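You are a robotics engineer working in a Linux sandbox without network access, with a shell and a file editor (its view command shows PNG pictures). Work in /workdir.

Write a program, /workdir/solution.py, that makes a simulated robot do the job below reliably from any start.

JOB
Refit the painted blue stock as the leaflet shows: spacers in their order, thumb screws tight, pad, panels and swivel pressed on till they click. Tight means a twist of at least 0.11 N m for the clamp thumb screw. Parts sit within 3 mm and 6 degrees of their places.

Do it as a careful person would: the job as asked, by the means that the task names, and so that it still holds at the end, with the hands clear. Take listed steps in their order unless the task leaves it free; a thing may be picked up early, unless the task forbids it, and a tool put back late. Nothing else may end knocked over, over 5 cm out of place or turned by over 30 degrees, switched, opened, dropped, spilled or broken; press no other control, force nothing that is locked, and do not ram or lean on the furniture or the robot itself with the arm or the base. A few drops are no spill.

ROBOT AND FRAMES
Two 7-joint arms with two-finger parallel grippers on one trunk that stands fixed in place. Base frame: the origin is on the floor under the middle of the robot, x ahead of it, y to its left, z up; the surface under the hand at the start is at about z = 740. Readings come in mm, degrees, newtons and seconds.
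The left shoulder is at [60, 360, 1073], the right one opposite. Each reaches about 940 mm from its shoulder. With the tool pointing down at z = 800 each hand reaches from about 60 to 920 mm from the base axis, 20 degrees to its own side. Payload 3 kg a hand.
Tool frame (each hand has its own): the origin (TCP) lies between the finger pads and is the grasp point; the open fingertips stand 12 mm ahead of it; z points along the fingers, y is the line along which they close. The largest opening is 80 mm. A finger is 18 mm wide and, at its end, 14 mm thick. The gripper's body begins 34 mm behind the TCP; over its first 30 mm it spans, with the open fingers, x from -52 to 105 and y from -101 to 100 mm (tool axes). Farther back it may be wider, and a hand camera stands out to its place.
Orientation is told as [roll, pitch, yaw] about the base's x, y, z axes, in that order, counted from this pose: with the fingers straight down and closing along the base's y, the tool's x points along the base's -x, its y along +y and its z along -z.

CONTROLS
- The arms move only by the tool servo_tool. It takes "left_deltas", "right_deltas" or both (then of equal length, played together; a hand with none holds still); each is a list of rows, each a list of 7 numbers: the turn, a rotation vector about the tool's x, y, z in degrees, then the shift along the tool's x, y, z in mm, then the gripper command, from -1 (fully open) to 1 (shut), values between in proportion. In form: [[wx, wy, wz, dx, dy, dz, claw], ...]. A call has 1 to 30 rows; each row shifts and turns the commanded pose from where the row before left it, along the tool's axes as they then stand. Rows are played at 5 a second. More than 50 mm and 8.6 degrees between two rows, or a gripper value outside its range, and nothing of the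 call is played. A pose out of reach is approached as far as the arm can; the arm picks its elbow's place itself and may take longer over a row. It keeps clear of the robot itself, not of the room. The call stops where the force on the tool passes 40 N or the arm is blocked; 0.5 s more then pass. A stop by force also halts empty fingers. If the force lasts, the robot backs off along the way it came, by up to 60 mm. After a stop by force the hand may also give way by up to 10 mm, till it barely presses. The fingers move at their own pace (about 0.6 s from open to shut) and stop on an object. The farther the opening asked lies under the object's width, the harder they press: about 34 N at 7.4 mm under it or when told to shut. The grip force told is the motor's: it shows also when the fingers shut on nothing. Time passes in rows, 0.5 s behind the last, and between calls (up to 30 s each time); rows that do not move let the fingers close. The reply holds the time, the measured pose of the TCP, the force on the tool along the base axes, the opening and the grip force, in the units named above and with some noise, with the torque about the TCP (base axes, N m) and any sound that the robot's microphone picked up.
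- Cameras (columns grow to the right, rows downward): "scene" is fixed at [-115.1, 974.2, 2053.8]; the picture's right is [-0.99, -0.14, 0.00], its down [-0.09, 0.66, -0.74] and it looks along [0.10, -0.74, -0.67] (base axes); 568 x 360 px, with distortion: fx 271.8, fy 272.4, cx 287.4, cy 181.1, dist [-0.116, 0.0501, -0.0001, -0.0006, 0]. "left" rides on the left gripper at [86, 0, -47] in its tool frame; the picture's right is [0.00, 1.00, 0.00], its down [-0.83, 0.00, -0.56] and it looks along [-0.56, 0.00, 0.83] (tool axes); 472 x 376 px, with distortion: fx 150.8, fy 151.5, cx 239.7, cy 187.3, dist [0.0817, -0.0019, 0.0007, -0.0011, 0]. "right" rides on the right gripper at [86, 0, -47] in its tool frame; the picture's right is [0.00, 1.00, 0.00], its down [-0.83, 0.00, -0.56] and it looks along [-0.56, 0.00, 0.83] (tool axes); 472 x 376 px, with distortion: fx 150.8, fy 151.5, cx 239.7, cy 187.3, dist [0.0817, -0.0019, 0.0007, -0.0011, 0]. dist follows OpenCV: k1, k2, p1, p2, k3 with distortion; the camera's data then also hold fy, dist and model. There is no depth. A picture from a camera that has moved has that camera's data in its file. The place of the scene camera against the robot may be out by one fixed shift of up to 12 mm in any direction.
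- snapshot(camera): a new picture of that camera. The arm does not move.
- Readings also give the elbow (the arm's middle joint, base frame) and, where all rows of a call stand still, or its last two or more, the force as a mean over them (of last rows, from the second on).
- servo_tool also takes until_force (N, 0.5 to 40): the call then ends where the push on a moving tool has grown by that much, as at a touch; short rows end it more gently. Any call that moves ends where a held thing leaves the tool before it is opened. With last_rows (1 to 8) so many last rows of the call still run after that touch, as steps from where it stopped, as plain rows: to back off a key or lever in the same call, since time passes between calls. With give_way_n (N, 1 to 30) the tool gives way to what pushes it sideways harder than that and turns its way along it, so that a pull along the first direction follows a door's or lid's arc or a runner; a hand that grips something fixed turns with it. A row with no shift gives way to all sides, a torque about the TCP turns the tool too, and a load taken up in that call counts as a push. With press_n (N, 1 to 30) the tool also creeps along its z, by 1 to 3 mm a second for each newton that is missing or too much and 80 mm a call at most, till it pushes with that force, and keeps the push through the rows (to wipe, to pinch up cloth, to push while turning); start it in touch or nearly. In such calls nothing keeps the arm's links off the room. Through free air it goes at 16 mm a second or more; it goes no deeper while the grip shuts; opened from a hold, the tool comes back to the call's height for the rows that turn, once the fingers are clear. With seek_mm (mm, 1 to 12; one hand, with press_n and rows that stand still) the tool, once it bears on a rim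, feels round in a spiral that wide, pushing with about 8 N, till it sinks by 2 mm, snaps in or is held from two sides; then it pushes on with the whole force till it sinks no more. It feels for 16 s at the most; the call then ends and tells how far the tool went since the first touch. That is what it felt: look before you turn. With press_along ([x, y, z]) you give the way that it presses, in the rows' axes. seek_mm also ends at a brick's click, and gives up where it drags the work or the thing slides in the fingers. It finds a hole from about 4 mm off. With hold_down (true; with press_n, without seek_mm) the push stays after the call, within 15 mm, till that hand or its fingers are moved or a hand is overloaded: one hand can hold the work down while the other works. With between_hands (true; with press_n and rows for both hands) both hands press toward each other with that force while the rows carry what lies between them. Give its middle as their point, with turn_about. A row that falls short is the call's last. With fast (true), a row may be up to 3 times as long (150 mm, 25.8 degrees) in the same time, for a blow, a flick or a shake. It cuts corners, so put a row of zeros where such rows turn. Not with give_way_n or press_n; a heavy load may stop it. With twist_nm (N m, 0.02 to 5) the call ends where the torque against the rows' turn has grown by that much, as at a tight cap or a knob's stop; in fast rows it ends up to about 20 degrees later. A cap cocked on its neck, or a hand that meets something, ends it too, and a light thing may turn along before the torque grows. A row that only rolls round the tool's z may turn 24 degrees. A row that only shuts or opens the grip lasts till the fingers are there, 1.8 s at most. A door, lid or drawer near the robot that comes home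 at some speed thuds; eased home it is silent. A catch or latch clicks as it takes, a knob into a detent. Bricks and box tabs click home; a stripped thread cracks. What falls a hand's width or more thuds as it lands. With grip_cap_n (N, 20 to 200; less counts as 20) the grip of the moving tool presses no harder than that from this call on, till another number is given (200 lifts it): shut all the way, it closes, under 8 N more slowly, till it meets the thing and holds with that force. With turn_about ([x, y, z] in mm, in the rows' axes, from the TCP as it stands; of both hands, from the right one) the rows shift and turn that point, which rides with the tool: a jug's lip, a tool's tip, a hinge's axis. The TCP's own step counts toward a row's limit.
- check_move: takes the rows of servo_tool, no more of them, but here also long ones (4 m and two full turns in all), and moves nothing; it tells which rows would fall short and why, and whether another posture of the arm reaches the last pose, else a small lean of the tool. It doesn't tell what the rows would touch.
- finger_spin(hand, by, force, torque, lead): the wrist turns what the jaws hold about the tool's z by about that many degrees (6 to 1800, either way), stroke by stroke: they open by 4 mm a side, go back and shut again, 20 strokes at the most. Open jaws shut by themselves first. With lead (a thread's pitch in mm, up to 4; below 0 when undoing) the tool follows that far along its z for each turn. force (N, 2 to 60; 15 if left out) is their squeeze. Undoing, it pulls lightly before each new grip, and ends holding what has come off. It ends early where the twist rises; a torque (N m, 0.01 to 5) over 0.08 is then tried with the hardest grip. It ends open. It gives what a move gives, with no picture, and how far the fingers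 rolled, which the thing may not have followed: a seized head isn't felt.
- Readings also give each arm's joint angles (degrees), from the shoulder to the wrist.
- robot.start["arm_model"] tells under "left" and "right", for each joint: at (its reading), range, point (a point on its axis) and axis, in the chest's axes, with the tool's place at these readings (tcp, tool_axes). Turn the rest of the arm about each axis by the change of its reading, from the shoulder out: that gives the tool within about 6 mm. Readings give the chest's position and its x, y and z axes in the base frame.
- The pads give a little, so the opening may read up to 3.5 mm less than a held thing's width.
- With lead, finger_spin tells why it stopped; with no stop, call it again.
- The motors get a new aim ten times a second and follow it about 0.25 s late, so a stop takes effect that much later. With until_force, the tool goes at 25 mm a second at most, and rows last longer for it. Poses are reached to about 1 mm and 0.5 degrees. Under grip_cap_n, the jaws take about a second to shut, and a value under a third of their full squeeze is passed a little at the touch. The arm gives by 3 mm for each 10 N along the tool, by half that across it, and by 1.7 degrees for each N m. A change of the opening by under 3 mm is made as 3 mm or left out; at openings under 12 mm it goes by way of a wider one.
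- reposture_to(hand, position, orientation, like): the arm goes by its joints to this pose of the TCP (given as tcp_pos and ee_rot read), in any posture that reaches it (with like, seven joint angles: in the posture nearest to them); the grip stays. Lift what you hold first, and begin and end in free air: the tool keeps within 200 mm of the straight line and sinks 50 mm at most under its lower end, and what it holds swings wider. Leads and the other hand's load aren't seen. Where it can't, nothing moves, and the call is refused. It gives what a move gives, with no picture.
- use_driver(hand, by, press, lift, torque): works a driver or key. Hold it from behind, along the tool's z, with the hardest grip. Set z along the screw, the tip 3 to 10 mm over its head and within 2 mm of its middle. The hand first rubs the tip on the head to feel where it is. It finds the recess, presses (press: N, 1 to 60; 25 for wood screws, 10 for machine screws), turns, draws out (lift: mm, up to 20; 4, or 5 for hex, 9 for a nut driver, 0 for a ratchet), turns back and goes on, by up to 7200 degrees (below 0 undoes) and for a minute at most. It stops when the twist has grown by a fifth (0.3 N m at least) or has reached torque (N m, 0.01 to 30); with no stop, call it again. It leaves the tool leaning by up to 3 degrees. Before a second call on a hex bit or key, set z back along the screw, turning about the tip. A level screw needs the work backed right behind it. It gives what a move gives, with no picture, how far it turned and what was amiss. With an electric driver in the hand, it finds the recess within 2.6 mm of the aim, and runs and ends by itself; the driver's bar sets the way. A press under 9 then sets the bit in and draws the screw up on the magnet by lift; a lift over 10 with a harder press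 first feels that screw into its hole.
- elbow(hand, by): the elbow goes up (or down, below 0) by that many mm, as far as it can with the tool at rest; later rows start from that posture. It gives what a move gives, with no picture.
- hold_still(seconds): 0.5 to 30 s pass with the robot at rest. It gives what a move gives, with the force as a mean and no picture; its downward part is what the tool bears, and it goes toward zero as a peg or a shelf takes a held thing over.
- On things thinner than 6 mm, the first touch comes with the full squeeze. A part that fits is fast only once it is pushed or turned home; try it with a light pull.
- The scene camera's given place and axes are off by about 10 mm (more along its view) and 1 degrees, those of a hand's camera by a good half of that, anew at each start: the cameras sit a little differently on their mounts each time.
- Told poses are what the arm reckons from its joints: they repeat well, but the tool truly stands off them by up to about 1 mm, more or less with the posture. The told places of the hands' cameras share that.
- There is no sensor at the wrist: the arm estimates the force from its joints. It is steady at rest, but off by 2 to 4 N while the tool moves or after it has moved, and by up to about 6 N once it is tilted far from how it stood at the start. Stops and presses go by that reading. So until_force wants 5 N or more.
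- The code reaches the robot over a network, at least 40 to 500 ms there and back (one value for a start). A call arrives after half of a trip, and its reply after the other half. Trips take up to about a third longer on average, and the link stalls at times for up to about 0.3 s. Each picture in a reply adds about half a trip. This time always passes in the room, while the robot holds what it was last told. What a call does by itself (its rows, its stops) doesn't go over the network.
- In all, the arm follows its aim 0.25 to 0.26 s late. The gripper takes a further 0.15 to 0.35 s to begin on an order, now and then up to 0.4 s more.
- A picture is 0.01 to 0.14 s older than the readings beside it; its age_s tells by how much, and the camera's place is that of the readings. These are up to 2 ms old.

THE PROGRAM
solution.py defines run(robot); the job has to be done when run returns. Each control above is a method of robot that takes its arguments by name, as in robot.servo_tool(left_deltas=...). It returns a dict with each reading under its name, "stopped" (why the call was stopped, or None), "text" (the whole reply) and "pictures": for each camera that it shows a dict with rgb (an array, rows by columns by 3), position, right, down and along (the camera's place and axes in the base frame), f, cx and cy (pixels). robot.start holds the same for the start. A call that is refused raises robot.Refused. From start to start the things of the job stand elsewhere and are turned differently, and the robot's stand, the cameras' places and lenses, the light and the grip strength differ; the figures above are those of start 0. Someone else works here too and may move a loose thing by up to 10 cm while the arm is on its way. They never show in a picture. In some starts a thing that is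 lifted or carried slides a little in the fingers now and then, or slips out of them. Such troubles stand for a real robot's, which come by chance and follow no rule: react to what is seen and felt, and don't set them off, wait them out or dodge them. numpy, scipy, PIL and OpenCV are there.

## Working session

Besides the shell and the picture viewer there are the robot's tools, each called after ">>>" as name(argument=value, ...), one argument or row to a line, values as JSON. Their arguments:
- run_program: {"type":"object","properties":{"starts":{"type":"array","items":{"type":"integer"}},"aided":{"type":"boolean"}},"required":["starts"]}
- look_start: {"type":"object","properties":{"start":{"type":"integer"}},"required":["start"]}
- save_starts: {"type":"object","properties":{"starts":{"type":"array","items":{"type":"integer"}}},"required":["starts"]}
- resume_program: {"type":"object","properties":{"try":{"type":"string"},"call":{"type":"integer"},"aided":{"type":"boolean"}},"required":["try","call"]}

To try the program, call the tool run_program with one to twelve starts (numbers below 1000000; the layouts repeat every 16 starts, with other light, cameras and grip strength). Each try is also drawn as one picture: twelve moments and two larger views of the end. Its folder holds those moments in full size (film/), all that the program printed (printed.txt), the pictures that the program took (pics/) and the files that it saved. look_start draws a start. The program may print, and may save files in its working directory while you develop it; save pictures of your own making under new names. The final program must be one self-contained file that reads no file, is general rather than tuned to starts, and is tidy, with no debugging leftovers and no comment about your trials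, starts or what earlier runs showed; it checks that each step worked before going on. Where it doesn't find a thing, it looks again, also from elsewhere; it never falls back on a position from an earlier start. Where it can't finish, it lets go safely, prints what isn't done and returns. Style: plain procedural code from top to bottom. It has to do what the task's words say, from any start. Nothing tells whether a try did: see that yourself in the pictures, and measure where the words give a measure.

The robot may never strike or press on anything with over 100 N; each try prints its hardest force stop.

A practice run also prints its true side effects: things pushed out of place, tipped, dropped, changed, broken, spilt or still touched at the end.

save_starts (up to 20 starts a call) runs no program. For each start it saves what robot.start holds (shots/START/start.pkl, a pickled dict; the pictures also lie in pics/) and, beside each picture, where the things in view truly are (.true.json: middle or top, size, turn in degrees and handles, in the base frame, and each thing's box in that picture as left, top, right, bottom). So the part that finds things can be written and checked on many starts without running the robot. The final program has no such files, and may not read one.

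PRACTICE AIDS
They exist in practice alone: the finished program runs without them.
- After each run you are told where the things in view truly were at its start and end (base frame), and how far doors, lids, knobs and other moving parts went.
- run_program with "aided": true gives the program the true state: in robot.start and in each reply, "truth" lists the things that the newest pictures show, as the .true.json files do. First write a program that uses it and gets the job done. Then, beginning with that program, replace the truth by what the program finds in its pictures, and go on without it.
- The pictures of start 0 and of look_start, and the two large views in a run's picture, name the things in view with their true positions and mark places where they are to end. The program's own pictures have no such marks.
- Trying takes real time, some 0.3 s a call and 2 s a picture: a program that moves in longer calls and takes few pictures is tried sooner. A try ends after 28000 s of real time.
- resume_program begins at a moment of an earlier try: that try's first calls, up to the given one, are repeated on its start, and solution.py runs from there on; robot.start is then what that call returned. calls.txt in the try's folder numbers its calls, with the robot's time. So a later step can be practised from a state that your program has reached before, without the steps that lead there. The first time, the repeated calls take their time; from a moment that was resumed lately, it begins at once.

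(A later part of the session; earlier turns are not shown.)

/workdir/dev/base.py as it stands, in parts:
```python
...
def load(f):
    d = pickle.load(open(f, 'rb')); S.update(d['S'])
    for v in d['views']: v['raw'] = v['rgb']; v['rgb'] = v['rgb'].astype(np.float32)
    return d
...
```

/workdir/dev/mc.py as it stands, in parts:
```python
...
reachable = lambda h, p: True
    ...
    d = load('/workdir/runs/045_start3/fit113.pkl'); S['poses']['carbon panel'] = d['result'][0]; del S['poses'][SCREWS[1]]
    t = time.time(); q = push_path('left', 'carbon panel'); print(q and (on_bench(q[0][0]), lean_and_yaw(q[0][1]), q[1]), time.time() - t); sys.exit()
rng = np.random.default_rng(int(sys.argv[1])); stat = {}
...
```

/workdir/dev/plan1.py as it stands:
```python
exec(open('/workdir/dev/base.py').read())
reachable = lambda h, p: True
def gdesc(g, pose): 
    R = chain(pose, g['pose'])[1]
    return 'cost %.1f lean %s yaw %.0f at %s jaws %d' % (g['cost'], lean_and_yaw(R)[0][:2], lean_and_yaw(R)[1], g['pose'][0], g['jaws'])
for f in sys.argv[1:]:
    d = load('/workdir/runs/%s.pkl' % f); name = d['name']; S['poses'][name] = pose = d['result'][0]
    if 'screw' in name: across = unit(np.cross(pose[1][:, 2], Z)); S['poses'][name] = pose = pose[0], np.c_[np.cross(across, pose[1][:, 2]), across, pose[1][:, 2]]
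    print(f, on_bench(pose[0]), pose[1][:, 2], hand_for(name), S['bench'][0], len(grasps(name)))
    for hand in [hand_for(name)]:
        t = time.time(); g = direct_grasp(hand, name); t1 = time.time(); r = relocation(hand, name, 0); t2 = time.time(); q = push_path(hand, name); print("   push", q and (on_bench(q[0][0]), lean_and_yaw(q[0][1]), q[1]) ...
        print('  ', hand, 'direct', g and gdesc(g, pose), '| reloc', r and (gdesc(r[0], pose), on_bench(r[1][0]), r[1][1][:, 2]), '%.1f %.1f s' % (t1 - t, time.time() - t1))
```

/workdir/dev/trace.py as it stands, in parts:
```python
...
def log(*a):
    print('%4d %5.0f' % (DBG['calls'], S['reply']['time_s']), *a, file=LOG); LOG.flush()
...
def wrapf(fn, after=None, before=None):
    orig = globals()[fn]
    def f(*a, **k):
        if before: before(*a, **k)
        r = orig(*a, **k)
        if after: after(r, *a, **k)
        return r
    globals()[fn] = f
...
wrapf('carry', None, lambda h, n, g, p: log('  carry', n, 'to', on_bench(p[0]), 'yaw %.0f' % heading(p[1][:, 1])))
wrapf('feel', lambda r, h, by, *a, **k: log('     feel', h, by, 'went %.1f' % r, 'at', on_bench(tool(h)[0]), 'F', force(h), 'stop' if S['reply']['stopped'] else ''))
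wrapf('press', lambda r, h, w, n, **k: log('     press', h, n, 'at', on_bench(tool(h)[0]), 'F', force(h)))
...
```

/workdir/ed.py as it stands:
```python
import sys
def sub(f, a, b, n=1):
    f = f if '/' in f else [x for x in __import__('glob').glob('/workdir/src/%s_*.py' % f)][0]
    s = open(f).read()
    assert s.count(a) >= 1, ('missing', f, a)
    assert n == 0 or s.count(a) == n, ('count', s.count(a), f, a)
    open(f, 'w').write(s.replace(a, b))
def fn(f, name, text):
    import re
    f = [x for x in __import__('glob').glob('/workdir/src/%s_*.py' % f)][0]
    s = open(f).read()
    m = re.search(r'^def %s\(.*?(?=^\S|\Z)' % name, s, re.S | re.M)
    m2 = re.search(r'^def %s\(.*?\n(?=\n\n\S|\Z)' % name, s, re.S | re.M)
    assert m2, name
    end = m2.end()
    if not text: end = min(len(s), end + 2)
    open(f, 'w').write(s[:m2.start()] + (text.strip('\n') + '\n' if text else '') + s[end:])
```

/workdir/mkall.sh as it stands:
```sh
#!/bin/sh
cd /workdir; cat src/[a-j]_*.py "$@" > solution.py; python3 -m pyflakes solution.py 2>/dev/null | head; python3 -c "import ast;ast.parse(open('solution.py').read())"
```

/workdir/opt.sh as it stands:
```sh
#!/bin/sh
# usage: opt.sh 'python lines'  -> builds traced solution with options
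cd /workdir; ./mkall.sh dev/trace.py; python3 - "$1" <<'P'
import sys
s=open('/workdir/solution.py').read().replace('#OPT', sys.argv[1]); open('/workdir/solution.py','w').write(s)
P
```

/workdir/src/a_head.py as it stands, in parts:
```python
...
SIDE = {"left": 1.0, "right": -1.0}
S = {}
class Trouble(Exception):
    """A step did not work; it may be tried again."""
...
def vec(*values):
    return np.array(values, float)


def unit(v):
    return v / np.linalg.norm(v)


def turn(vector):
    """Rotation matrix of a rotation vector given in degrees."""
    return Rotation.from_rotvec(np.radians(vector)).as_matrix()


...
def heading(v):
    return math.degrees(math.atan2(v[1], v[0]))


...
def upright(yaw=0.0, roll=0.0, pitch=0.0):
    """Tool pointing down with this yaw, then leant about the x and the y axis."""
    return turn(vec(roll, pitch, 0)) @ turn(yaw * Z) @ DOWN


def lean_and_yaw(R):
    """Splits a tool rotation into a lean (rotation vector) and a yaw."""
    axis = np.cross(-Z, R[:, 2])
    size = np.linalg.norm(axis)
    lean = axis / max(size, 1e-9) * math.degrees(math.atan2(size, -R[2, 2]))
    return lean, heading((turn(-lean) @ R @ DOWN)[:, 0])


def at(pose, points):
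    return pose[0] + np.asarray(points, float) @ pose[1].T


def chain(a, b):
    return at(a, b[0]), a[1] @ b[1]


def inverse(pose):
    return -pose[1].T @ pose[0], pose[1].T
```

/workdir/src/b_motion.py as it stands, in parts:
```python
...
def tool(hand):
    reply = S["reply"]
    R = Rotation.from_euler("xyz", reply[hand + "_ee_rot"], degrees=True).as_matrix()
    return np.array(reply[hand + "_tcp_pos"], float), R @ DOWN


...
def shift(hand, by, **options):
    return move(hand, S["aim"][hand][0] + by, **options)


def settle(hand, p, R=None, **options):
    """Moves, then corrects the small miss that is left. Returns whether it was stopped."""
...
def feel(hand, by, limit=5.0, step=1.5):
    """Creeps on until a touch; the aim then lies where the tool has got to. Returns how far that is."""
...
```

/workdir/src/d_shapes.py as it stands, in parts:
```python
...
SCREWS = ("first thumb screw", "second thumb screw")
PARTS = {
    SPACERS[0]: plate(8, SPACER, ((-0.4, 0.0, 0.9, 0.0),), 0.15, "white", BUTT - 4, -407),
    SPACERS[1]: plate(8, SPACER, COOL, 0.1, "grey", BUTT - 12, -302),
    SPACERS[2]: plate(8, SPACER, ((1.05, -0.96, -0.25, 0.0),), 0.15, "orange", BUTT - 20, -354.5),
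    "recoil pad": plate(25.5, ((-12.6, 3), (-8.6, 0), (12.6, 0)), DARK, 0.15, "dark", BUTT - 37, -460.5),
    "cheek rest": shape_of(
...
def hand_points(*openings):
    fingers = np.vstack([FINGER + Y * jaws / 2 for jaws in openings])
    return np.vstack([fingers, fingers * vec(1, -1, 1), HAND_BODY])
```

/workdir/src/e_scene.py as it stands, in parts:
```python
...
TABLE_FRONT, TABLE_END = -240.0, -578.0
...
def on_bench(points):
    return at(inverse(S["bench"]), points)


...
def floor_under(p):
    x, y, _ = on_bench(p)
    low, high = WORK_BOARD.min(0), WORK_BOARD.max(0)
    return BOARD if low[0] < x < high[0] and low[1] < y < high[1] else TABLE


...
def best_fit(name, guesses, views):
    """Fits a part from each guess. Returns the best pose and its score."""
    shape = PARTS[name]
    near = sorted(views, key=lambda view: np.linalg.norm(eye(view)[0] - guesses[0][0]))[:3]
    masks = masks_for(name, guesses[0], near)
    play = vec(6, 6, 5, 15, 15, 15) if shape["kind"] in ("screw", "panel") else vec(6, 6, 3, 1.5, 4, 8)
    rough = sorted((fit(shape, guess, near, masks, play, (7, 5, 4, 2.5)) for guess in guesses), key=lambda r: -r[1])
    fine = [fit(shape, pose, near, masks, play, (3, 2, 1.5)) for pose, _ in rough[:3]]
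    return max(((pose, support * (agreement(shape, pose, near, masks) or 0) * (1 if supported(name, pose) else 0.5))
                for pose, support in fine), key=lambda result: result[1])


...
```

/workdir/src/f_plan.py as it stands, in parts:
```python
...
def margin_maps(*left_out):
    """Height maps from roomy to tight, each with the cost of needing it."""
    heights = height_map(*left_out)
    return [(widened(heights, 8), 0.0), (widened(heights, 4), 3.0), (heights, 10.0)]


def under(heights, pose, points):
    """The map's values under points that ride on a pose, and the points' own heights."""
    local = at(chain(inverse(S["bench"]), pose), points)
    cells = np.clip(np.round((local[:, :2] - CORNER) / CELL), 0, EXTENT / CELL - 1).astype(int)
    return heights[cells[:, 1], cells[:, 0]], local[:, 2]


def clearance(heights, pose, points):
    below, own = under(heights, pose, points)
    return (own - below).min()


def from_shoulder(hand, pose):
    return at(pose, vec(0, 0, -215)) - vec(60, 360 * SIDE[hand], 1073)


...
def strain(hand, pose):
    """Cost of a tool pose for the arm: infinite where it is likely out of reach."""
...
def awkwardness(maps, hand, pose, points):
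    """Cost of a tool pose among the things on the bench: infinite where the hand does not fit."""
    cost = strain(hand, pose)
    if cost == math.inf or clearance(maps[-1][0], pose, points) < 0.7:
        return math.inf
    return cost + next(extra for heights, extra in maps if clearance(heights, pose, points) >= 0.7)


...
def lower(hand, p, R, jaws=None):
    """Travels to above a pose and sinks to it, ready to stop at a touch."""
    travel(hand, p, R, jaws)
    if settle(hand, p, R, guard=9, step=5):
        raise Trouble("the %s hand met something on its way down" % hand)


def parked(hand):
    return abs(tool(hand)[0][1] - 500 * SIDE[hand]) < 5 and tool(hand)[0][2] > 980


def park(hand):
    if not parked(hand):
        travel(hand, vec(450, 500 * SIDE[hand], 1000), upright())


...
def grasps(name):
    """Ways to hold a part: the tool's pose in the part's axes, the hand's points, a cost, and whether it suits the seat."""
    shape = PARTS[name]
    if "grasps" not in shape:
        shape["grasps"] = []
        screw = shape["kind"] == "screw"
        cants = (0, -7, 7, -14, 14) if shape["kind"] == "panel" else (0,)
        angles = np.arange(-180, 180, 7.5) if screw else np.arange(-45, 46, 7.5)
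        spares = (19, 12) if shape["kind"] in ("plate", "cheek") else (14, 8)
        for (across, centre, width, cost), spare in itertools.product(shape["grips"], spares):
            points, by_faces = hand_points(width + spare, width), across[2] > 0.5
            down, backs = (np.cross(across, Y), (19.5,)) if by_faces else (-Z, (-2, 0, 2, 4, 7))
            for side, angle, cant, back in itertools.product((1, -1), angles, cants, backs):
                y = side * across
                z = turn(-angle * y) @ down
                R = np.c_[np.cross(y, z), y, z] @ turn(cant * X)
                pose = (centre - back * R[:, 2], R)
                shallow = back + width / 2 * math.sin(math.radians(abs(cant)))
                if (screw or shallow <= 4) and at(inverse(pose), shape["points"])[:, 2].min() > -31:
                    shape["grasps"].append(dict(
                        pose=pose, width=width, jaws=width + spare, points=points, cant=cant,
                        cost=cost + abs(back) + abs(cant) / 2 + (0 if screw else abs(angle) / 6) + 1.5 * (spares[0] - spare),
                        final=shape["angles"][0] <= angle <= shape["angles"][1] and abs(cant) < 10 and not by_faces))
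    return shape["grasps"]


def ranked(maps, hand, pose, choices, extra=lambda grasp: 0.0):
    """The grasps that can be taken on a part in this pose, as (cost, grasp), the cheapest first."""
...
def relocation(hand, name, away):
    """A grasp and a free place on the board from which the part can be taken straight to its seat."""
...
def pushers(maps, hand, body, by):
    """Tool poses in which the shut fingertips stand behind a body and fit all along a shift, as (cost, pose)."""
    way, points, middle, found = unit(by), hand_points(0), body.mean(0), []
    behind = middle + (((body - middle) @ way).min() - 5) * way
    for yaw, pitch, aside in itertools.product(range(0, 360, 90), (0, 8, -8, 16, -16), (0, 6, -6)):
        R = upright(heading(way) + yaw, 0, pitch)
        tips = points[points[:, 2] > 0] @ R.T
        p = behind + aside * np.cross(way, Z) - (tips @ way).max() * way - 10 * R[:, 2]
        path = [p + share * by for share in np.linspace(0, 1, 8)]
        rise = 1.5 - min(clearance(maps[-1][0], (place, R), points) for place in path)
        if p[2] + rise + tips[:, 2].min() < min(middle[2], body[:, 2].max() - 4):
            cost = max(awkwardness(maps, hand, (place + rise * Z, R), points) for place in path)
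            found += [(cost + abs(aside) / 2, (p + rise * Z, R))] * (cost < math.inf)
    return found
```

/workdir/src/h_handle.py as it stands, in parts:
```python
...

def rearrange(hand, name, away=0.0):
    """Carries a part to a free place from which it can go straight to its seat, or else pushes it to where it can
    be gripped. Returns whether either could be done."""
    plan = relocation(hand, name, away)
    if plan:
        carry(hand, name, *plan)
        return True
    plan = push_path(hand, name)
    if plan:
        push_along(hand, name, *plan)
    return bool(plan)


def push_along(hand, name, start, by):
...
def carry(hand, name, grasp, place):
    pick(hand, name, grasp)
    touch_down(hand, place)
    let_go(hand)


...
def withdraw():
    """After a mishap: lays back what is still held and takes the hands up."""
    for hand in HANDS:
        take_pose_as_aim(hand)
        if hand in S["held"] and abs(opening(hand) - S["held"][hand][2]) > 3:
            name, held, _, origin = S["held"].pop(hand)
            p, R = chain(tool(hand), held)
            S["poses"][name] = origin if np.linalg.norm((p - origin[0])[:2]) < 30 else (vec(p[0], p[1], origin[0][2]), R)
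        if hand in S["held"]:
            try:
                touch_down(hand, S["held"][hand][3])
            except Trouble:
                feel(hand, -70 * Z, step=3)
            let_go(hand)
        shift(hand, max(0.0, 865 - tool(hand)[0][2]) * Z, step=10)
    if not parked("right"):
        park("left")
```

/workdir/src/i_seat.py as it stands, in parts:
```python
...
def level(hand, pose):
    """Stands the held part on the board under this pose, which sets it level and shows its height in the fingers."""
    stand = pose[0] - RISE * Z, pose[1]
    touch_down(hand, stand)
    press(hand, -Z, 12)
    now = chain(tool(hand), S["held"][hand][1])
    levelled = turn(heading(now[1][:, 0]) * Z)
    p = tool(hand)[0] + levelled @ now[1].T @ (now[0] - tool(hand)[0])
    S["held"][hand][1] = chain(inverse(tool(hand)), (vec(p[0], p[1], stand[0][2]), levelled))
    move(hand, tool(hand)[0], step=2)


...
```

```bash
cd /workdir; cat > dev/t3.py <<'E'
exec(open('/workdir/dev/base.py').read())
name='carbon panel'; hand='left'
d = load('/workdir/runs/045_start3/fit113.pkl'); S['poses'][name] = d['result'][0]; del S['poses'][SCREWS[1]]
shape,(p,R)=PARTS[name],S['poses'][name]; maps=margin_maps(name)
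print(on_bench(S['leaflet'][0]), heading(S['leaflet'][1][:,0]), R[:,1])
allowed = np.maximum(*under(maps[1][0], (p, R), shape["hull"]))
way=turn(heading(R[:,1])*Z)@X
for L in range(10,200,20):
    end=p+L*way,R; print(L,(under(maps[-1][0], end, shape["hull"])[0] > allowed).sum(), len(ranked(maps[:2],hand,end,grasps(name)[::3])), len(ranked(maps,hand,end,grasps(name))))
body=at((p,R),shape['pieces'][0]); by=125*way
points,middle=hand_points(0),body.mean(0); behind = middle + (((body - middle) @ way).min() - 5) * way
print(on_bench(middle))
for yaw, pitch, aside in itertools.product((90,270), (0, 8, 16), (0, 6)):
    R = upright(heading(way) + yaw, 0, pitch); tips = points[points[:, 2] > 0] @ R.T
    p = behind + aside * np.cross(way, Z) - (tips @ way).max() * way - 10 * R[:, 2]
    b,o=under(maps[-1][0],(p,R),points); i=(o-b).argmin()
    path = [p + share * by for share in np.linspace(0, 1, 8)]
    rise = 1.5 - min(clearance(maps[-1][0], (place, R), points) for place in path)
    print(yaw,pitch,aside,'tip %.0f'%(p[2]+rise+tips[:,2].min()),points[i],b[i],strain(hand,(p,R)), np.linalg.norm(from_shoulder(hand,(p,R))))
E
python3 dev/t3.py
```

```text
[ 166. -108.    0.] 2.8254162441417607 [-0.05  1.   -0.01]
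10 0 0 0
30 0 0 0
50 0 0 0
70 0 0 0
90 1 0 0
110 2 0 0
130 2 0 0
150 4 0 0
170 7 0 0
190 9 0 0
[131.85  58.36 753.52]
90 0 0 tip 812 [108. -18. -33.] 856.0 3.369925915418757 782.3396659540277
90 0 6 tip 823 [108. -18. -33.] 867.0 3.9102806383816997 787.6057871275383
90 8 0 tip 837 [108.  18. -33.] 867.0 inf 810.8428420422905
90 8 6 tip 838 [108.   0. -43.] 878.0 inf 816.1550204731692
90 16 0 tip 852 [108.  18. -33.] 867.0 inf 839.5219446111895
90 16 6 tip 863 [108.  18. -33.] 878.0 inf 844.8716305171806
270 0 0 tip 761 [ 69.5 -18.  -33. ] 804.42804 2.233966595402774 782.3396659540277
270 0 6 tip 761 [ 79.12 -18.   -33.  ] 804.42804 2.760578712753829 787.6057871275383
270 8 0 tip 750 [ 79.12 -18.   -33.  ] 804.42804 inf 810.8428420422905
270 8 6 tip 752 [-54. -17. -45.] 801.0 inf 816.1550204731692
270 16 0 tip 760 [-54. -17. -45.] 801.0 inf 839.5219446111895
270 16 6 tip 771 [-54. -17. -45.] 812.0 inf 844.8716305171806
```

```bash
cd /workdir; python3 - <<'E'
from ed import *
sub('f','(-Z, (-2, 0, 2, 4, 7))','(-Z, (-2, 0, 2, 4, 6))')
sub('f','''                if (screw or shallow <= 4) and at(inverse(pose), shape["points"])[:, 2].min() > -31:''',
'''                risk = 0 if screw else abs(angle) / 6 + 3 * max(0, shallow - 4)
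                if (screw or shallow <= 6) and at(inverse(pose), shape["points"])[:, 2].min() > -31:''')
sub('f','abs(cant) / 2 + (0 if screw else abs(angle) / 6) + 1.5','abs(cant) / 2 + risk + 1.5')
fn('f','push_path','''
def on_its_lugs(name):
    """The pose of a panel that has tipped onto a long edge once it is level again; of any other part, its pose."""
    p, R = S["poses"][name]
    foot = p - 8 * R[:, 2]
    if name != "carbon panel" or abs(R[2, 0]) < 0.25 or foot[2] > floor_under(foot) + 3:
        return p, R
    return vec(foot[0], foot[1], floor_under(foot) + 8), turn(heading(R[:, 0]) * Z)


def cheapest_stroke(hand, plans):
    """Of (cost, tool pose, shift, the part's pose afterwards), the cheapest that the arm can do, without its cost."""
    for _, pose, by, after in sorted((plan for plan in plans if plan[0] < math.inf), key=lambda plan: plan[0])[:12]:
        if reachable(hand, [pose, (pose[0] + by, pose[1])]):
            return pose, by, after
    return None


def levelling_stroke(hand, name):
    """A slanting stroke of the shut fingertips that presses a tipped panel's raised edge down."""
    maps, level, normal = margin_maps(name), on_its_lugs(name), S["poses"][name][1][:, 2]
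    if normal @ level[1][:, 2] > 0.99 or not ranked(maps, hand, level, grasps(name)):
        return None
    uphill = -unit(normal * vec(1, 1, 0))
    end, by = level[0] + 6 * uphill + 20.2 * Z, 18 * uphill - 10 * Z
    turns = [upright(heading(uphill) + yaw) for yaw in range(0, 360, 90)]
    return cheapest_stroke(hand, [(awkwardness(maps, hand, (end, R), hand_points(0)), (end - by, R), by, level) for R in turns])


def pushing_stroke(hand, name):
    """A level stroke of the shut fingertips that pushes a part to where the fingers can get at it."""
    shape, (p, R), level = PARTS[name], S["poses"][name], on_its_lugs(name)
    maps, plans = margin_maps(name), []
    allowed = np.maximum(*under(maps[1][0], (p, R), shape["hull"]))
    for angle in range(0, 360, 15):
        for length in range(10, 260, 10):
            by = S["bench"][1] @ turn(angle * Z) @ X * length
            x, y, _ = on_bench(p + by)
            if (under(maps[-1][0], (p + by, R), shape["hull"])[0] > allowed).any() or min(x - TABLE_FRONT, y - TABLE_END) < 40:
                break
            onward = length % 30 == 0 and ranked(maps[:2], hand, (level[0] + by, level[1]), grasps(name)[::3])
            if onward:
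                stroke = by + 10 * unit(by)
                plans += [(cost + onward[0][0] / 4 + length / 15, pose, stroke, (p + by, R))
                          for cost, pose in pushers(maps, hand, at((p, R), shape["pieces"][0]), stroke)]
                break
    return cheapest_stroke(hand, plans)
''')
sub('f','''    for yaw, pitch, aside in itertools.product(range(0, 360, 90), (0, 8, -8, 16, -16), (0, 6, -6)):
        R = upright(heading(way) + yaw, 0, pitch)''','''    for yaw, roll, pitch, aside in itertools.product(range(0, 360, 90), (0, 12, -12), (0, 7, -7, -16), (0, 6, -6)):
        R = upright(heading(way) + yaw, roll, pitch)''')
sub('f','''            found += [(cost + abs(aside) / 2, (p + rise * Z, R))] * (cost < math.inf)''','''            found.append((cost + abs(aside) / 2, (p + rise * Z, R)))''')
fn('h','rearrange','''
def rearrange(hand, name, away=0.0):
    """Carries a part to a free place from which it can go straight to its seat, or else nudges it so that it can
    be gripped. Returns whether either could be done."""
    plan = relocation(hand, name, away)
    if plan:
        carry(hand, name, *plan)
        return True
    plan = levelling_stroke(hand, name) or pushing_stroke(hand, name)
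    if plan:
        nudge(hand, name, *plan)
    return bool(plan)
''')
fn('h','push_along','''
def nudge(hand, name, start, by, after):
    lower(hand, *start, 0)
    short = np.linalg.norm(by) - feel(hand, by, 7, 4)
    S["poses"][name] = after[0] - short * unit(by) * vec(1, 1, 0), after[1]
    shift(hand, -4 * unit(by) if by[2] == 0 else 4 * Z, step=2)
    shift(hand, 30 * Z, step=10)
''')
sub('h','''    if settle(hand, p, R, guard=9, step=5):
        raise Trouble("the fingers met something beside the %s" % name)''','''    if settle(hand, p, R, guard=9, step=5) and tool(hand)[0][2] > p[2] + 2:
        raise Trouble("the fingers met something beside the %s" % name)''')
s=open('dev/mc.py').read()
s=s.replace("push_path","pushing_stroke")
s=s.replace("time.time() - t); sys.exit()","time.time() - t); S['poses']['carbon panel'] = q[2]; print(relocation('left','carbon panel',0)); q = levelling_stroke('left', 'carbon panel'); print(q and (on_bench(q[0][0]), lean_and_yaw(q[0][1]), q[1], on_bench(q[2][0]))); sys.exit()")
open('dev/mc.py','w').write(s)
s=open('dev/plan1.py').read().replace("push_path","pushing_stroke"); open('dev/plan1.py','w').write(s)
sub('dev/trace.py',"wrapf('feel',","wrapf('nudge', None, lambda h, n, s, by, a: log('  nudge', n, 'from', on_bench(s[0]), lean_and_yaw(s[1]), 'by', by))\nwrapf('feel',")
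E
python3 dev/mc.py c
```

```text
(array([133.06, -13.55, 769.41]), (array([-12.,   7.,   0.]), -0.17458375585824262), array([  0.3, 100. ,   0. ])) 2.108022689819336
None
(array([137.3 , 148.73, 778.2 ]), (array([ 0., -0.,  0.]), -176.33652980962106), array([-17.96,  -1.15, -10.  ]), array([125.33, 147.92, 748.  ]))
```

```bash
cd /workdir; python3 - <<'E'
from ed import *
sub('h','''    if not parked("right"):
        park("left")
''','')
sub('i','''    S["held"][hand][1] = chain(inverse(tool(hand)), (vec(p[0], p[1], stand[0][2]), levelled))
''','''    S["held"][hand][1] = chain(inverse(tool(hand)), (vec(p[0], p[1], stand[0][2]), levelled))
    S["held"][hand][3] = stand
''')
sub('e','''    play = vec(6, 6, 5, 15, 15, 15) if shape["kind"] in ("screw", "panel") else vec(6, 6, 3, 1.5, 4, 8)
''','''    play = vec(6, 6, 5, 15, 15, 15) if shape["kind"] in ("screw", "panel") else vec(6, 6, 3, 1.5, 4, 8)
    play[3] = 0.3 if shape["kind"] == "plate" else play[3]
''')
fn('f','parked','')
sub('f','''    if not parked(hand):
''','''    if abs(tool(hand)[0][1] - 500 * SIDE[hand]) > 5 or tool(hand)[0][2] < 980:
''')
E
grep -n "parked" src/*; ./opt.sh ""; cat dg.py
```

```text
import sys, glob, re
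run = sys.argv[1]
for d in sorted(glob.glob('/workdir/runs/%s_start*' % run), key=lambda d: int(d.split('start')[-1])):
    L = open(d + '/log.txt').read().split('\n'); out = []; part = None; feels = 0; fin = []
    for l in L:
        b = l[11:]
        if b.startswith('PART') or b.startswith('END'):
            if part: out.append('%s[%s]' % (part, info))
            part = b.split()[1][:4] + '@' + l.split()[0]; info = ''
        elif part is None: continue
        elif 'feel' in b and ('13.5' in b[:40] or '11.5' in b[:40]) or 'creep [ 0.  1' in b or re.search(r'creep \[ ?-?0\. +1\.', b): info += 'h'
        elif b.strip().startswith('carry'): info += 'C'
        elif 'MISSING' in b: info += 'M'
        elif 'thud' in b: info += 'T'
        elif 'crack' in b: info += 'CRACK'
        elif 'STOP' in b and 'twist' not in b: info += 'S'
        elif 'NOT HOME' in b: info += ' NOTHOME'
        elif 'TROUBLE' in b: info += ' !' + b.split(': ', 1)[-1][:110].replace("'f', ", '').replace("'", '')
        if b.startswith('FINAL'):
            m = re.match(r'FINAL (.*?) \[(.*?)\] yaw (\S+) tilt (\S+)', b); e = [float(x) for x in m.group(2).split()]
            fin.append('%s %.1f/%d' % (m.group(1)[:3], max(map(abs, e)), (float(m.group(3)) + 45) % 90 - 45 if 'screw' not in b else 0))
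    print(d.split('/')[-1], [l for l in L if 'END' in l][:1], ' '.join(out)); print('     ', ', '.join(fin))
```

>>> run_program(
  starts=[0,1,2,3,7,8,9,10],
  aided=true,
)

```text
start 0: the program ran to its end; ended at 1759 s after 1196 calls; force stops 0; side effects: none; picture: runs/048_start0/film.png
truly, at the start (base frame, mm): white butt spacer middle [685.0, -314.0, 771.0], turned 0.0 degrees; grey butt spacer middle [685.0, -209.0, 771.0], turned 0.0 degrees; orange butt spacer middle [685.0, -262.0, 771.0], turned 0.0 degrees; blue cheek rest middle [513.0, -399.0, 771.0], turned 156.0 degrees; black recoil pad middle [685.0, -368.0, 771.0], turned 0.0 degrees; clamp thumb screw middle [567.0, 453.0, 765.0], turned 56.0 degrees; clamp thumb screw middle [528.0, 129.0, 765.0], turned -60.0 degrees; carbon side panel middle [745.0, 370.0, 764.0], turned 167.0 degrees; rubber grip panel middle [584.0, 346.0, 763.0], turned 107.0 degrees; push button swivel middle [519.0, 295.0, 784.0], turned 0.0 degrees; blue butt stock middle [676.0, 92.0, 785.0], turned -90.0 degrees; beige work board middle [630.0, 20.0, 764.0], turned -90.0 degrees
truly, at the end (base frame, mm): white butt spacer middle [672.0, -78.0, 784.0], turned -1.0 degrees; grey butt spacer middle [673.0, -86.0, 784.0], turned -1.0 degrees; orange butt spacer middle [672.0, -94.0, 784.0], turned -1.0 degrees; blue cheek rest middle [635.0, 20.0, 785.0], turned -91.0 degrees; black recoil pad middle [672.0, -112.0, 785.0], turned -1.0 degrees; clamp thumb screw middle [647.0, -20.0, 808.0], turned 173.0 degrees; clamp thumb screw middle [649.0, 58.0, 808.0], turned 165.0 degrees; carbon side panel middle [698.0, 45.0, 805.0], turned 89.0 degrees; rubber grip panel middle [702.0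, 191.0, 806.0], turned 89.0 degrees; push button swivel middle [704.0, -52.0, 815.0], turned -92.0 degrees; blue butt stock middle [676.0, 93.0, 785.0], turned -91.0 degrees; beige work board middle [630.0, 20.0, 764.0], turned -90.0 degrees; stock leaflet middle [960.0, 78.0, 873.0], turned -87.0 degrees
trying again: the fingers met something beside the rubber panel
trying again: the fingers met something beside the rubber panel
done

start 1: the program ran to its end; ended at 1504 s after 1050 calls; force stops 1, the hardest at 40 N; side effects: none; picture: runs/048_start1/film.png
truly, at the start (base frame, mm): white butt spacer middle [585.0, -214.0, 771.0], turned 0.0 degrees; grey butt spacer middle [585.0, -109.0, 771.0], turned 0.0 degrees; orange butt spacer middle [585.0, -162.0, 771.0], turned 0.0 degrees; blue cheek rest middle [417.0, -44.0, 771.0], turned 140.0 degrees; black recoil pad middle [585.0, -268.0, 771.0], turned 0.0 degrees; clamp thumb screw middle [358.0, 242.0, 749.0], turned -129.0 degrees; clamp thumb screw middle [474.0, 114.0, 765.0], turned -51.0 degrees; carbon side panel middle [637.0, 502.0, 764.0], turned -179.0 degrees; rubber grip panel middle [444.0, 339.0, 762.0], turned 69.0 degrees; push button swivel middle [419.0, 395.0, 784.0], turned 0.0 degrees; blue butt stock middle [576.0, 192.0, 785.0], turned -90.0 degrees; stock leaflet middle [813.0, 136.0, 873.0], turned -89.0 degrees; beige work board middle [530.0, 120.0, 764.0], turned -90.0 degrees; wooden rod handle middle [810.0, 595.0, 811.0], turned -90.0 degrees
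truly, at the end (base frame, mm): white butt spacer middle [578.0, 22.0, 784.0], turned -1.0 degrees; grey butt spacer middle [578.0, 14.0, 784.0], turned -1.0 degrees; orange butt spacer middle [578.0, 6.0, 784.0], turned -1.0 degrees; blue cheek rest middle [540.0, 121.0, 785.0], turned -91.0 degrees; black recoil pad middle [578.0, -11.0, 785.0], turned -1.0 degrees; clamp thumb screw middle [551.0, 81.0, 808.0], turned 76.0 degrees; clamp thumb screw middle [552.0, 159.0, 808.0], turned 75.0 degrees; carbon side panel middle [602.0, 146.0, 805.0], turned 89.0 degrees; rubber grip panel middle [604.0, 292.0, 806.0], turned 90.0 degrees; push button swivel middle [609.0, 50.0, 815.0], turned -92.0 degrees; blue butt stock middle [579.0, 194.0, 785.0], turned -91.0 degrees; beige work board middle [531.0, 121.0, 764.0], turned -90.0 degrees; stock leaflet middle [813.0, 136.0, 873.0], turned -89.0 degrees
trying again: the orange spacer did not find its holes
done

start 2: the program ran to its end; ended at 1637 s after 991 calls; force stops 0; side effects: none; picture: runs/048_start2/film.png
truly, at the start (base frame, mm): white butt spacer middle [635.0, -264.0, 771.0], turned 0.0 degrees; grey butt spacer middle [635.0, -159.0, 771.0], turned 0.0 degrees; orange butt spacer middle [635.0, -212.0, 771.0], turned 0.0 degrees; blue cheek rest middle [466.0, -235.0, 771.0], turned 93.0 degrees; black recoil pad middle [635.0, -318.0, 771.0], turned 0.0 degrees; clamp thumb screw middle [739.0, 278.0, 765.0], turned -77.0 degrees; clamp thumb screw middle [459.0, 192.0, 765.0], turned -54.0 degrees; carbon side panel middle [680.0, 420.0, 764.0], turned -90.0 degrees; rubber grip panel middle [617.0, 392.0, 762.0], turned -178.0 degrees; push button swivel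 middle [469.0, 345.0, 784.0], turned 0.0 degrees; blue butt stock middle [626.0, 143.0, 785.0], turned -90.0 degrees; beige work board middle [580.0, 70.0, 764.0], turned -90.0 degrees
truly, at the end (base frame, mm): white butt spacer middle [625.0, -28.0, 784.0], turned -1.0 degrees; grey butt spacer middle [625.0, -36.0, 784.0], turned -1.0 degrees; orange butt spacer middle [624.0, -44.0, 784.0], turned -1.0 degrees; blue cheek rest middle [586.0, 70.0, 785.0], turned -90.0 degrees; black recoil pad middle [625.0, -61.0, 785.0], turned -1.0 degrees; clamp thumb screw middle [598.0, 31.0, 808.0], turned 108.0 degrees; clamp thumb screw middle [599.0, 109.0, 808.0], turned -163.0 degrees; carbon side panel middle [649.0, 96.0, 805.0], turned -91.0 degrees; rubber grip panel middle [650.0, 242.0, 806.0], turned 89.0 degrees; push button swivel middle [656.0, 0.0, 815.0], turned -91.0 degrees; blue butt stock middle [625.0, 144.0, 785.0], turned -91.0 degrees; beige work board middle [580.0, 71.0, 764.0], turned -90.0 degrees; stock leaflet middle [928.0, 192.0, 873.0], turned -88.0 degrees
trying again: a part has been moved
done

start 3: the program ran to its end; ended at 1589 s after 1067 calls; force stops 0; side effects: none; picture: runs/048_start3/film.png
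truly, at the start (base frame, mm): white butt spacer middle [635.0, -364.0, 771.0], turned 0.0 degrees; grey butt spacer middle [635.0, -259.0, 771.0], turned 0.0 degrees; orange butt spacer middle [635.0, -312.0, 771.0], turned 0.0 degrees; blue cheek rest middle [458.0, -405.0, 771.0], turned -170.0 degrees; black recoil pad middle [635.0, -418.0, 771.0], turned 0.0 degrees; clamp thumb screw middle [766.0, 186.0, 749.0], turned -37.0 degrees; clamp thumb screw middle [477.0, 54.0, 766.0], turned 89.0 degrees; carbon side panel middle [755.0, 100.0, 748.0], turned -87.0 degrees; rubber grip panel middle [563.0, 367.0, 762.0], turned -144.0 degrees; push button swivel middle [469.0, 245.0, 784.0], turned 0.0 degrees; blue butt stock middle [626.0, 43.0, 785.0], turned -90.0 degrees; beige work board middle [580.0, -30.0, 764.0], turned -90.0 degrees
truly, at the end (base frame, mm): white butt spacer middle [628.0, -128.0, 784.0], turned -1.0 degrees; grey butt spacer middle [628.0, -136.0, 784.0], turned -1.0 degrees; orange butt spacer middle [628.0, -144.0, 784.0], turned -1.0 degrees; blue cheek rest middle [588.0, -30.0, 785.0], turned -91.0 degrees; black recoil pad middle [627.0, -161.0, 785.0], turned -1.0 degrees; clamp thumb screw middle [601.0, -69.0, 808.0], turned 134.0 degrees; carbon side panel middle [755.0, 100.0, 748.0], turned -87.0 degrees; stock leaflet middle [892.0, -57.0, 873.0], turned -87.0 degrees; blue butt stock middle [628.0, 44.0, 785.0], turned -91.0 degrees; beige work board middle [580.0, -29.0, 764.0], turned -90.0 degrees
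trying again: the rubber panel has been moved
trying again: the carbon panel cannot be gripped for its seat
trying again: the carbon panel cannot be gripped for its seat
trying again: the carbon panel cannot be gripped for its seat
trying again: the carbon panel cannot be gripped for its seat

start 7: the program ran to its end; ended at 1529 s after 930 calls; force stops 1, the hardest at 40 N; side effects: none; picture: runs/048_start7/film.png
truly, at the start (base frame, mm): white butt spacer middle [685.0, -314.0, 771.0], turned 0.0 degrees; grey butt spacer middle [685.0, -209.0, 771.0], turned 0.0 degrees; orange butt spacer middle [685.0, -262.0, 771.0], turned 0.0 degrees; blue cheek rest middle [539.0, 49.0, 771.0], turned 92.0 degrees; black recoil pad middle [685.0, -368.0, 771.0], turned 0.0 degrees; clamp thumb screw middle [767.0, 289.0, 765.0], turned -115.0 degrees; clamp thumb screw middle [503.0, 224.0, 765.0], turned 75.0 degrees; carbon side panel middle [769.0, 380.0, 757.0], turned -49.0 degrees; rubber grip panel middle [559.0, 407.0, 762.0], turned -12.0 degrees; push button swivel middle [519.0, 295.0, 784.0], turned 0.0 degrees; blue butt stock middle [676.0, 93.0, 785.0], turned -90.0 degrees; beige work board middle [630.0, 20.0, 764.0], turned -90.0 degrees
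truly, at the end (base frame, mm): white butt spacer middle [676.0, -78.0, 784.0], turned -1.0 degrees; grey butt spacer middle [676.0, -86.0, 784.0], turned -1.0 degrees; orange butt spacer middle [675.0, -94.0, 784.0], turned -1.0 degrees; blue cheek rest middle [638.0, 20.0, 785.0], turned -92.0 degrees; black recoil pad middle [675.0, -112.0, 785.0], turned -1.0 degrees; clamp thumb screw middle [649.0, -20.0, 808.0], turned 149.0 degrees; clamp thumb screw middle [651.0, 58.0, 808.0], turned -167.0 degrees; carbon side panel middle [700.0, 45.0, 805.0], turned -91.0 degrees; rubber grip panel middle [703.0, 191.0, 806.0], turned -91.0 degrees; push button swivel middle [706.0, -51.0, 815.0], turned -92.0 degrees; blue butt stock middle [677.0, 93.0, 785.0], turned -91.0 degrees; beige work board middle [630.0, 21.0, 764.0], turned -90.0 degrees; stock leaflet middle [926.0, 100.0, 873.0], turned -87.0 degrees
done

start 8: the program ran to its end; ended at 364 s after 354 calls; force stops 0; side effects: painted screw1 on the floor; picture: runs/048_start8/film.png
truly, at the start (base frame, mm): white butt spacer middle [535.0, -214.0, 771.0], turned 0.0 degrees; grey butt spacer middle [535.0, -109.0, 771.0], turned 0.0 degrees; orange butt spacer middle [535.0, -162.0, 771.0], turned 0.0 degrees; blue cheek rest middle [367.0, -49.0, 771.0], turned 85.0 degrees; black recoil pad middle [535.0, -268.0, 771.0], turned 0.0 degrees; clamp thumb screw middle [371.0, 358.0, 765.0], turned -6.0 degrees; clamp thumb screw middle [336.0, 214.0, 765.0], turned -55.0 degrees; carbon side panel middle [537.0, 502.0, 764.0], turned -140.0 degrees; rubber grip panel middle [321.0, 278.0, 756.0], turned 91.0 degrees; push button swivel middle [369.0, 395.0, 784.0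], turned 0.0 degrees; blue butt stock middle [526.0, 192.0, 785.0], turned -90.0 degrees; beige work board middle [480.0, 120.0, 764.0], turned -90.0 degrees; stock leaflet middle [805.0, 179.0, 873.0], turned -101.0 degrees
truly, at the end (base frame, mm): white butt spacer middle [527.0, 23.0, 784.0], turned 0.0 degrees; grey butt spacer middle [527.0, 15.0, 784.0], turned 0.0 degrees; orange butt spacer middle [535.0, -162.0, 771.0], turned 0.0 degrees; blue cheek rest middle [406.0, 113.0, 771.0], turned 1.0 degrees; black recoil pad middle [535.0, -268.0, 771.0], turned 0.0 degrees; clamp thumb screw middle [371.0, 360.0, 766.0], turned 84.0 degrees; clamp thumb screw middle [-78.0, 1268.0, 14.0], turned -89.0 degrees; carbon side panel middle [536.0, 502.0, 764.0], turned -140.0 degrees; rubber grip panel middle [321.0, 278.0, 756.0], turned 91.0 degrees; push button swivel middle [369.0, 395.0, 784.0], turned 0.0 degrees; beige work board middle [480.0, 120.0, 764.0], turned -90.0 degrees; blue butt stock middle [526.0, 194.0, 785.0], turned -90.0 degrees; stock leaflet middle [805.0, 179.0, 873.0], turned -101.0 degrees; brass rod guide middle [615.0, 645.0, 767.0], turned -90.0 degrees; wooden rod handle middle [760.0, 595.0, 811.0], turned -90.0 degrees; patch tin middle [615.0, 740.0, 767.0], turned -90.0 degrees
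trying again: the grey spacer cannot be gripped for its seat
trying again: the grey spacer cannot be gripped for its seat

start 9: the program ran to its end; ended at 365 s after 328 calls; force stops 0; side effects: none; picture: runs/048_start9/film.png
truly, at the start (base frame, mm): white butt spacer middle [685.0, -364.0, 771.0], turned 0.0 degrees; grey butt spacer middle [685.0, -259.0, 771.0], turned 0.0 degrees; orange butt spacer middle [685.0, -312.0, 771.0], turned 0.0 degrees; blue cheek rest middle [503.0, -279.0, 771.0], turned -100.0 degrees; black recoil pad middle [685.0, -418.0, 771.0], turned 0.0 degrees; clamp thumb screw middle [647.0, 413.0, 753.0], turned -7.0 degrees; clamp thumb screw middle [470.0, 35.0, 754.0], turned 132.0 degrees; carbon side panel middle [780.0, 280.0, 755.0], turned 31.0 degrees; rubber grip panel middle [482.0, 393.0, 757.0], turned -21.0 degrees; push button swivel middle [519.0, 245.0, 784.0], turned 0.0 degrees; blue butt stock middle [676.0, 42.0, 785.0], turned -90.0 degrees; beige work board middle [630.0, -30.0, 764.0], turned -90.0 degrees
truly, at the end (base frame, mm): white butt spacer middle [677.0, -127.0, 784.0], turned 0.0 degrees; grey butt spacer middle [685.0, -258.0, 771.0], turned 0.0 degrees; orange butt spacer middle [685.0, -311.0, 771.0], turned 0.0 degrees; black recoil pad middle [685.0, -417.0, 771.0], turned 0.0 degrees; clamp thumb screw middle [647.0, 413.0, 753.0], turned -7.0 degrees; carbon side panel middle [780.0, 280.0, 755.0], turned 31.0 degrees; rubber grip panel middle [482.0, 393.0, 757.0], turned -21.0 degrees; push button swivel middle [519.0, 246.0, 784.0], turned 0.0 degrees; blue butt stock middle [675.0, 45.0, 785.0], turned -90.0 degrees; beige work board middle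 [630.0, -29.0, 764.0], turned -90.0 degrees; stock leaflet middle [963.0, -43.0, 873.0], turned -95.0 degrees; brass rod guide middle [765.0, 495.0, 767.0], turned -90.0 degrees; patch tin middle [765.0, 590.0, 767.0], turned -90.0 degrees
trying again: a part has been moved
trying again: a part has been moved
trying again: a part has been moved
trying again: a part has been moved

start 10: the program ran to its end; ended at 467 s after 418 calls; force stops 0; side effects: none; picture: runs/048_start10/film.png
truly, at the start (base frame, mm): white butt spacer middle [685.0, -264.0, 771.0], turned 0.0 degrees; grey butt spacer middle [685.0, -159.0, 771.0], turned 0.0 degrees; orange butt spacer middle [685.0, -212.0, 771.0], turned 0.0 degrees; blue cheek rest middle [505.0, -42.0, 771.0], turned 41.0 degrees; black recoil pad middle [685.0, -318.0, 771.0], turned 0.0 degrees; clamp thumb screw middle [477.0, 475.0, 765.0], turned -105.0 degrees; clamp thumb screw middle [579.0, 106.0, 765.0], turned 53.0 degrees; carbon side panel middle [789.0, 401.0, 755.0], turned -163.0 degrees; rubber grip panel middle [554.0, 252.0, 762.0], turned 21.0 degrees; push button swivel middle [519.0, 345.0, 784.0], turned 0.0 degrees; blue butt stock middle [676.0, 142.0, 785.0], turned -90.0 degrees; beige work board middle [630.0, 70.0, 764.0], turned -90.0 degrees
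truly, at the end (base frame, mm): white butt spacer middle [677.0, -27.0, 784.0], turned 0.0 degrees; grey butt spacer middle [685.0, -159.0, 771.0], turned 0.0 degrees; orange butt spacer middle [685.0, -212.0, 771.0], turned 0.0 degrees; blue cheek rest middle [537.0, -65.0, 771.0], turned 44.0 degrees; black recoil pad middle [685.0, -318.0, 771.0], turned 0.0 degrees; clamp thumb screw middle [479.0, 475.0, 766.0], turned -27.0 degrees; clamp thumb screw middle [581.0, 105.0, 766.0], turned -28.0 degrees; carbon side panel middle [790.0, 401.0, 755.0], turned -163.0 degrees; rubber grip panel middle [554.0, 252.0, 762.0], turned 21.0 degrees; push button swivel middle [519.0, 345.0, 784.0], turned 0.0 degrees; beige work board middle [630.0, 70.0, 764.0], turned -90.0 degrees; blue butt stock middle [676.0, 144.0, 785.0], turned -90.0 degrees; stock leaflet middle [933.0, -2.0, 873.0], turned -93.0 degrees; brass rod guide middle [765.0, 595.0, 767.0], turned -90.0 degrees; patch tin middle [765.0, 690.0, 767.0], turned -90.0 degrees
trying again: the left hand met something on its way down
trying again: the right hand met something on its way down
trying again: the right hand met something on its way down
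trying again: the right hand met something on its way down
trying again: the right hand met something on its way down
```

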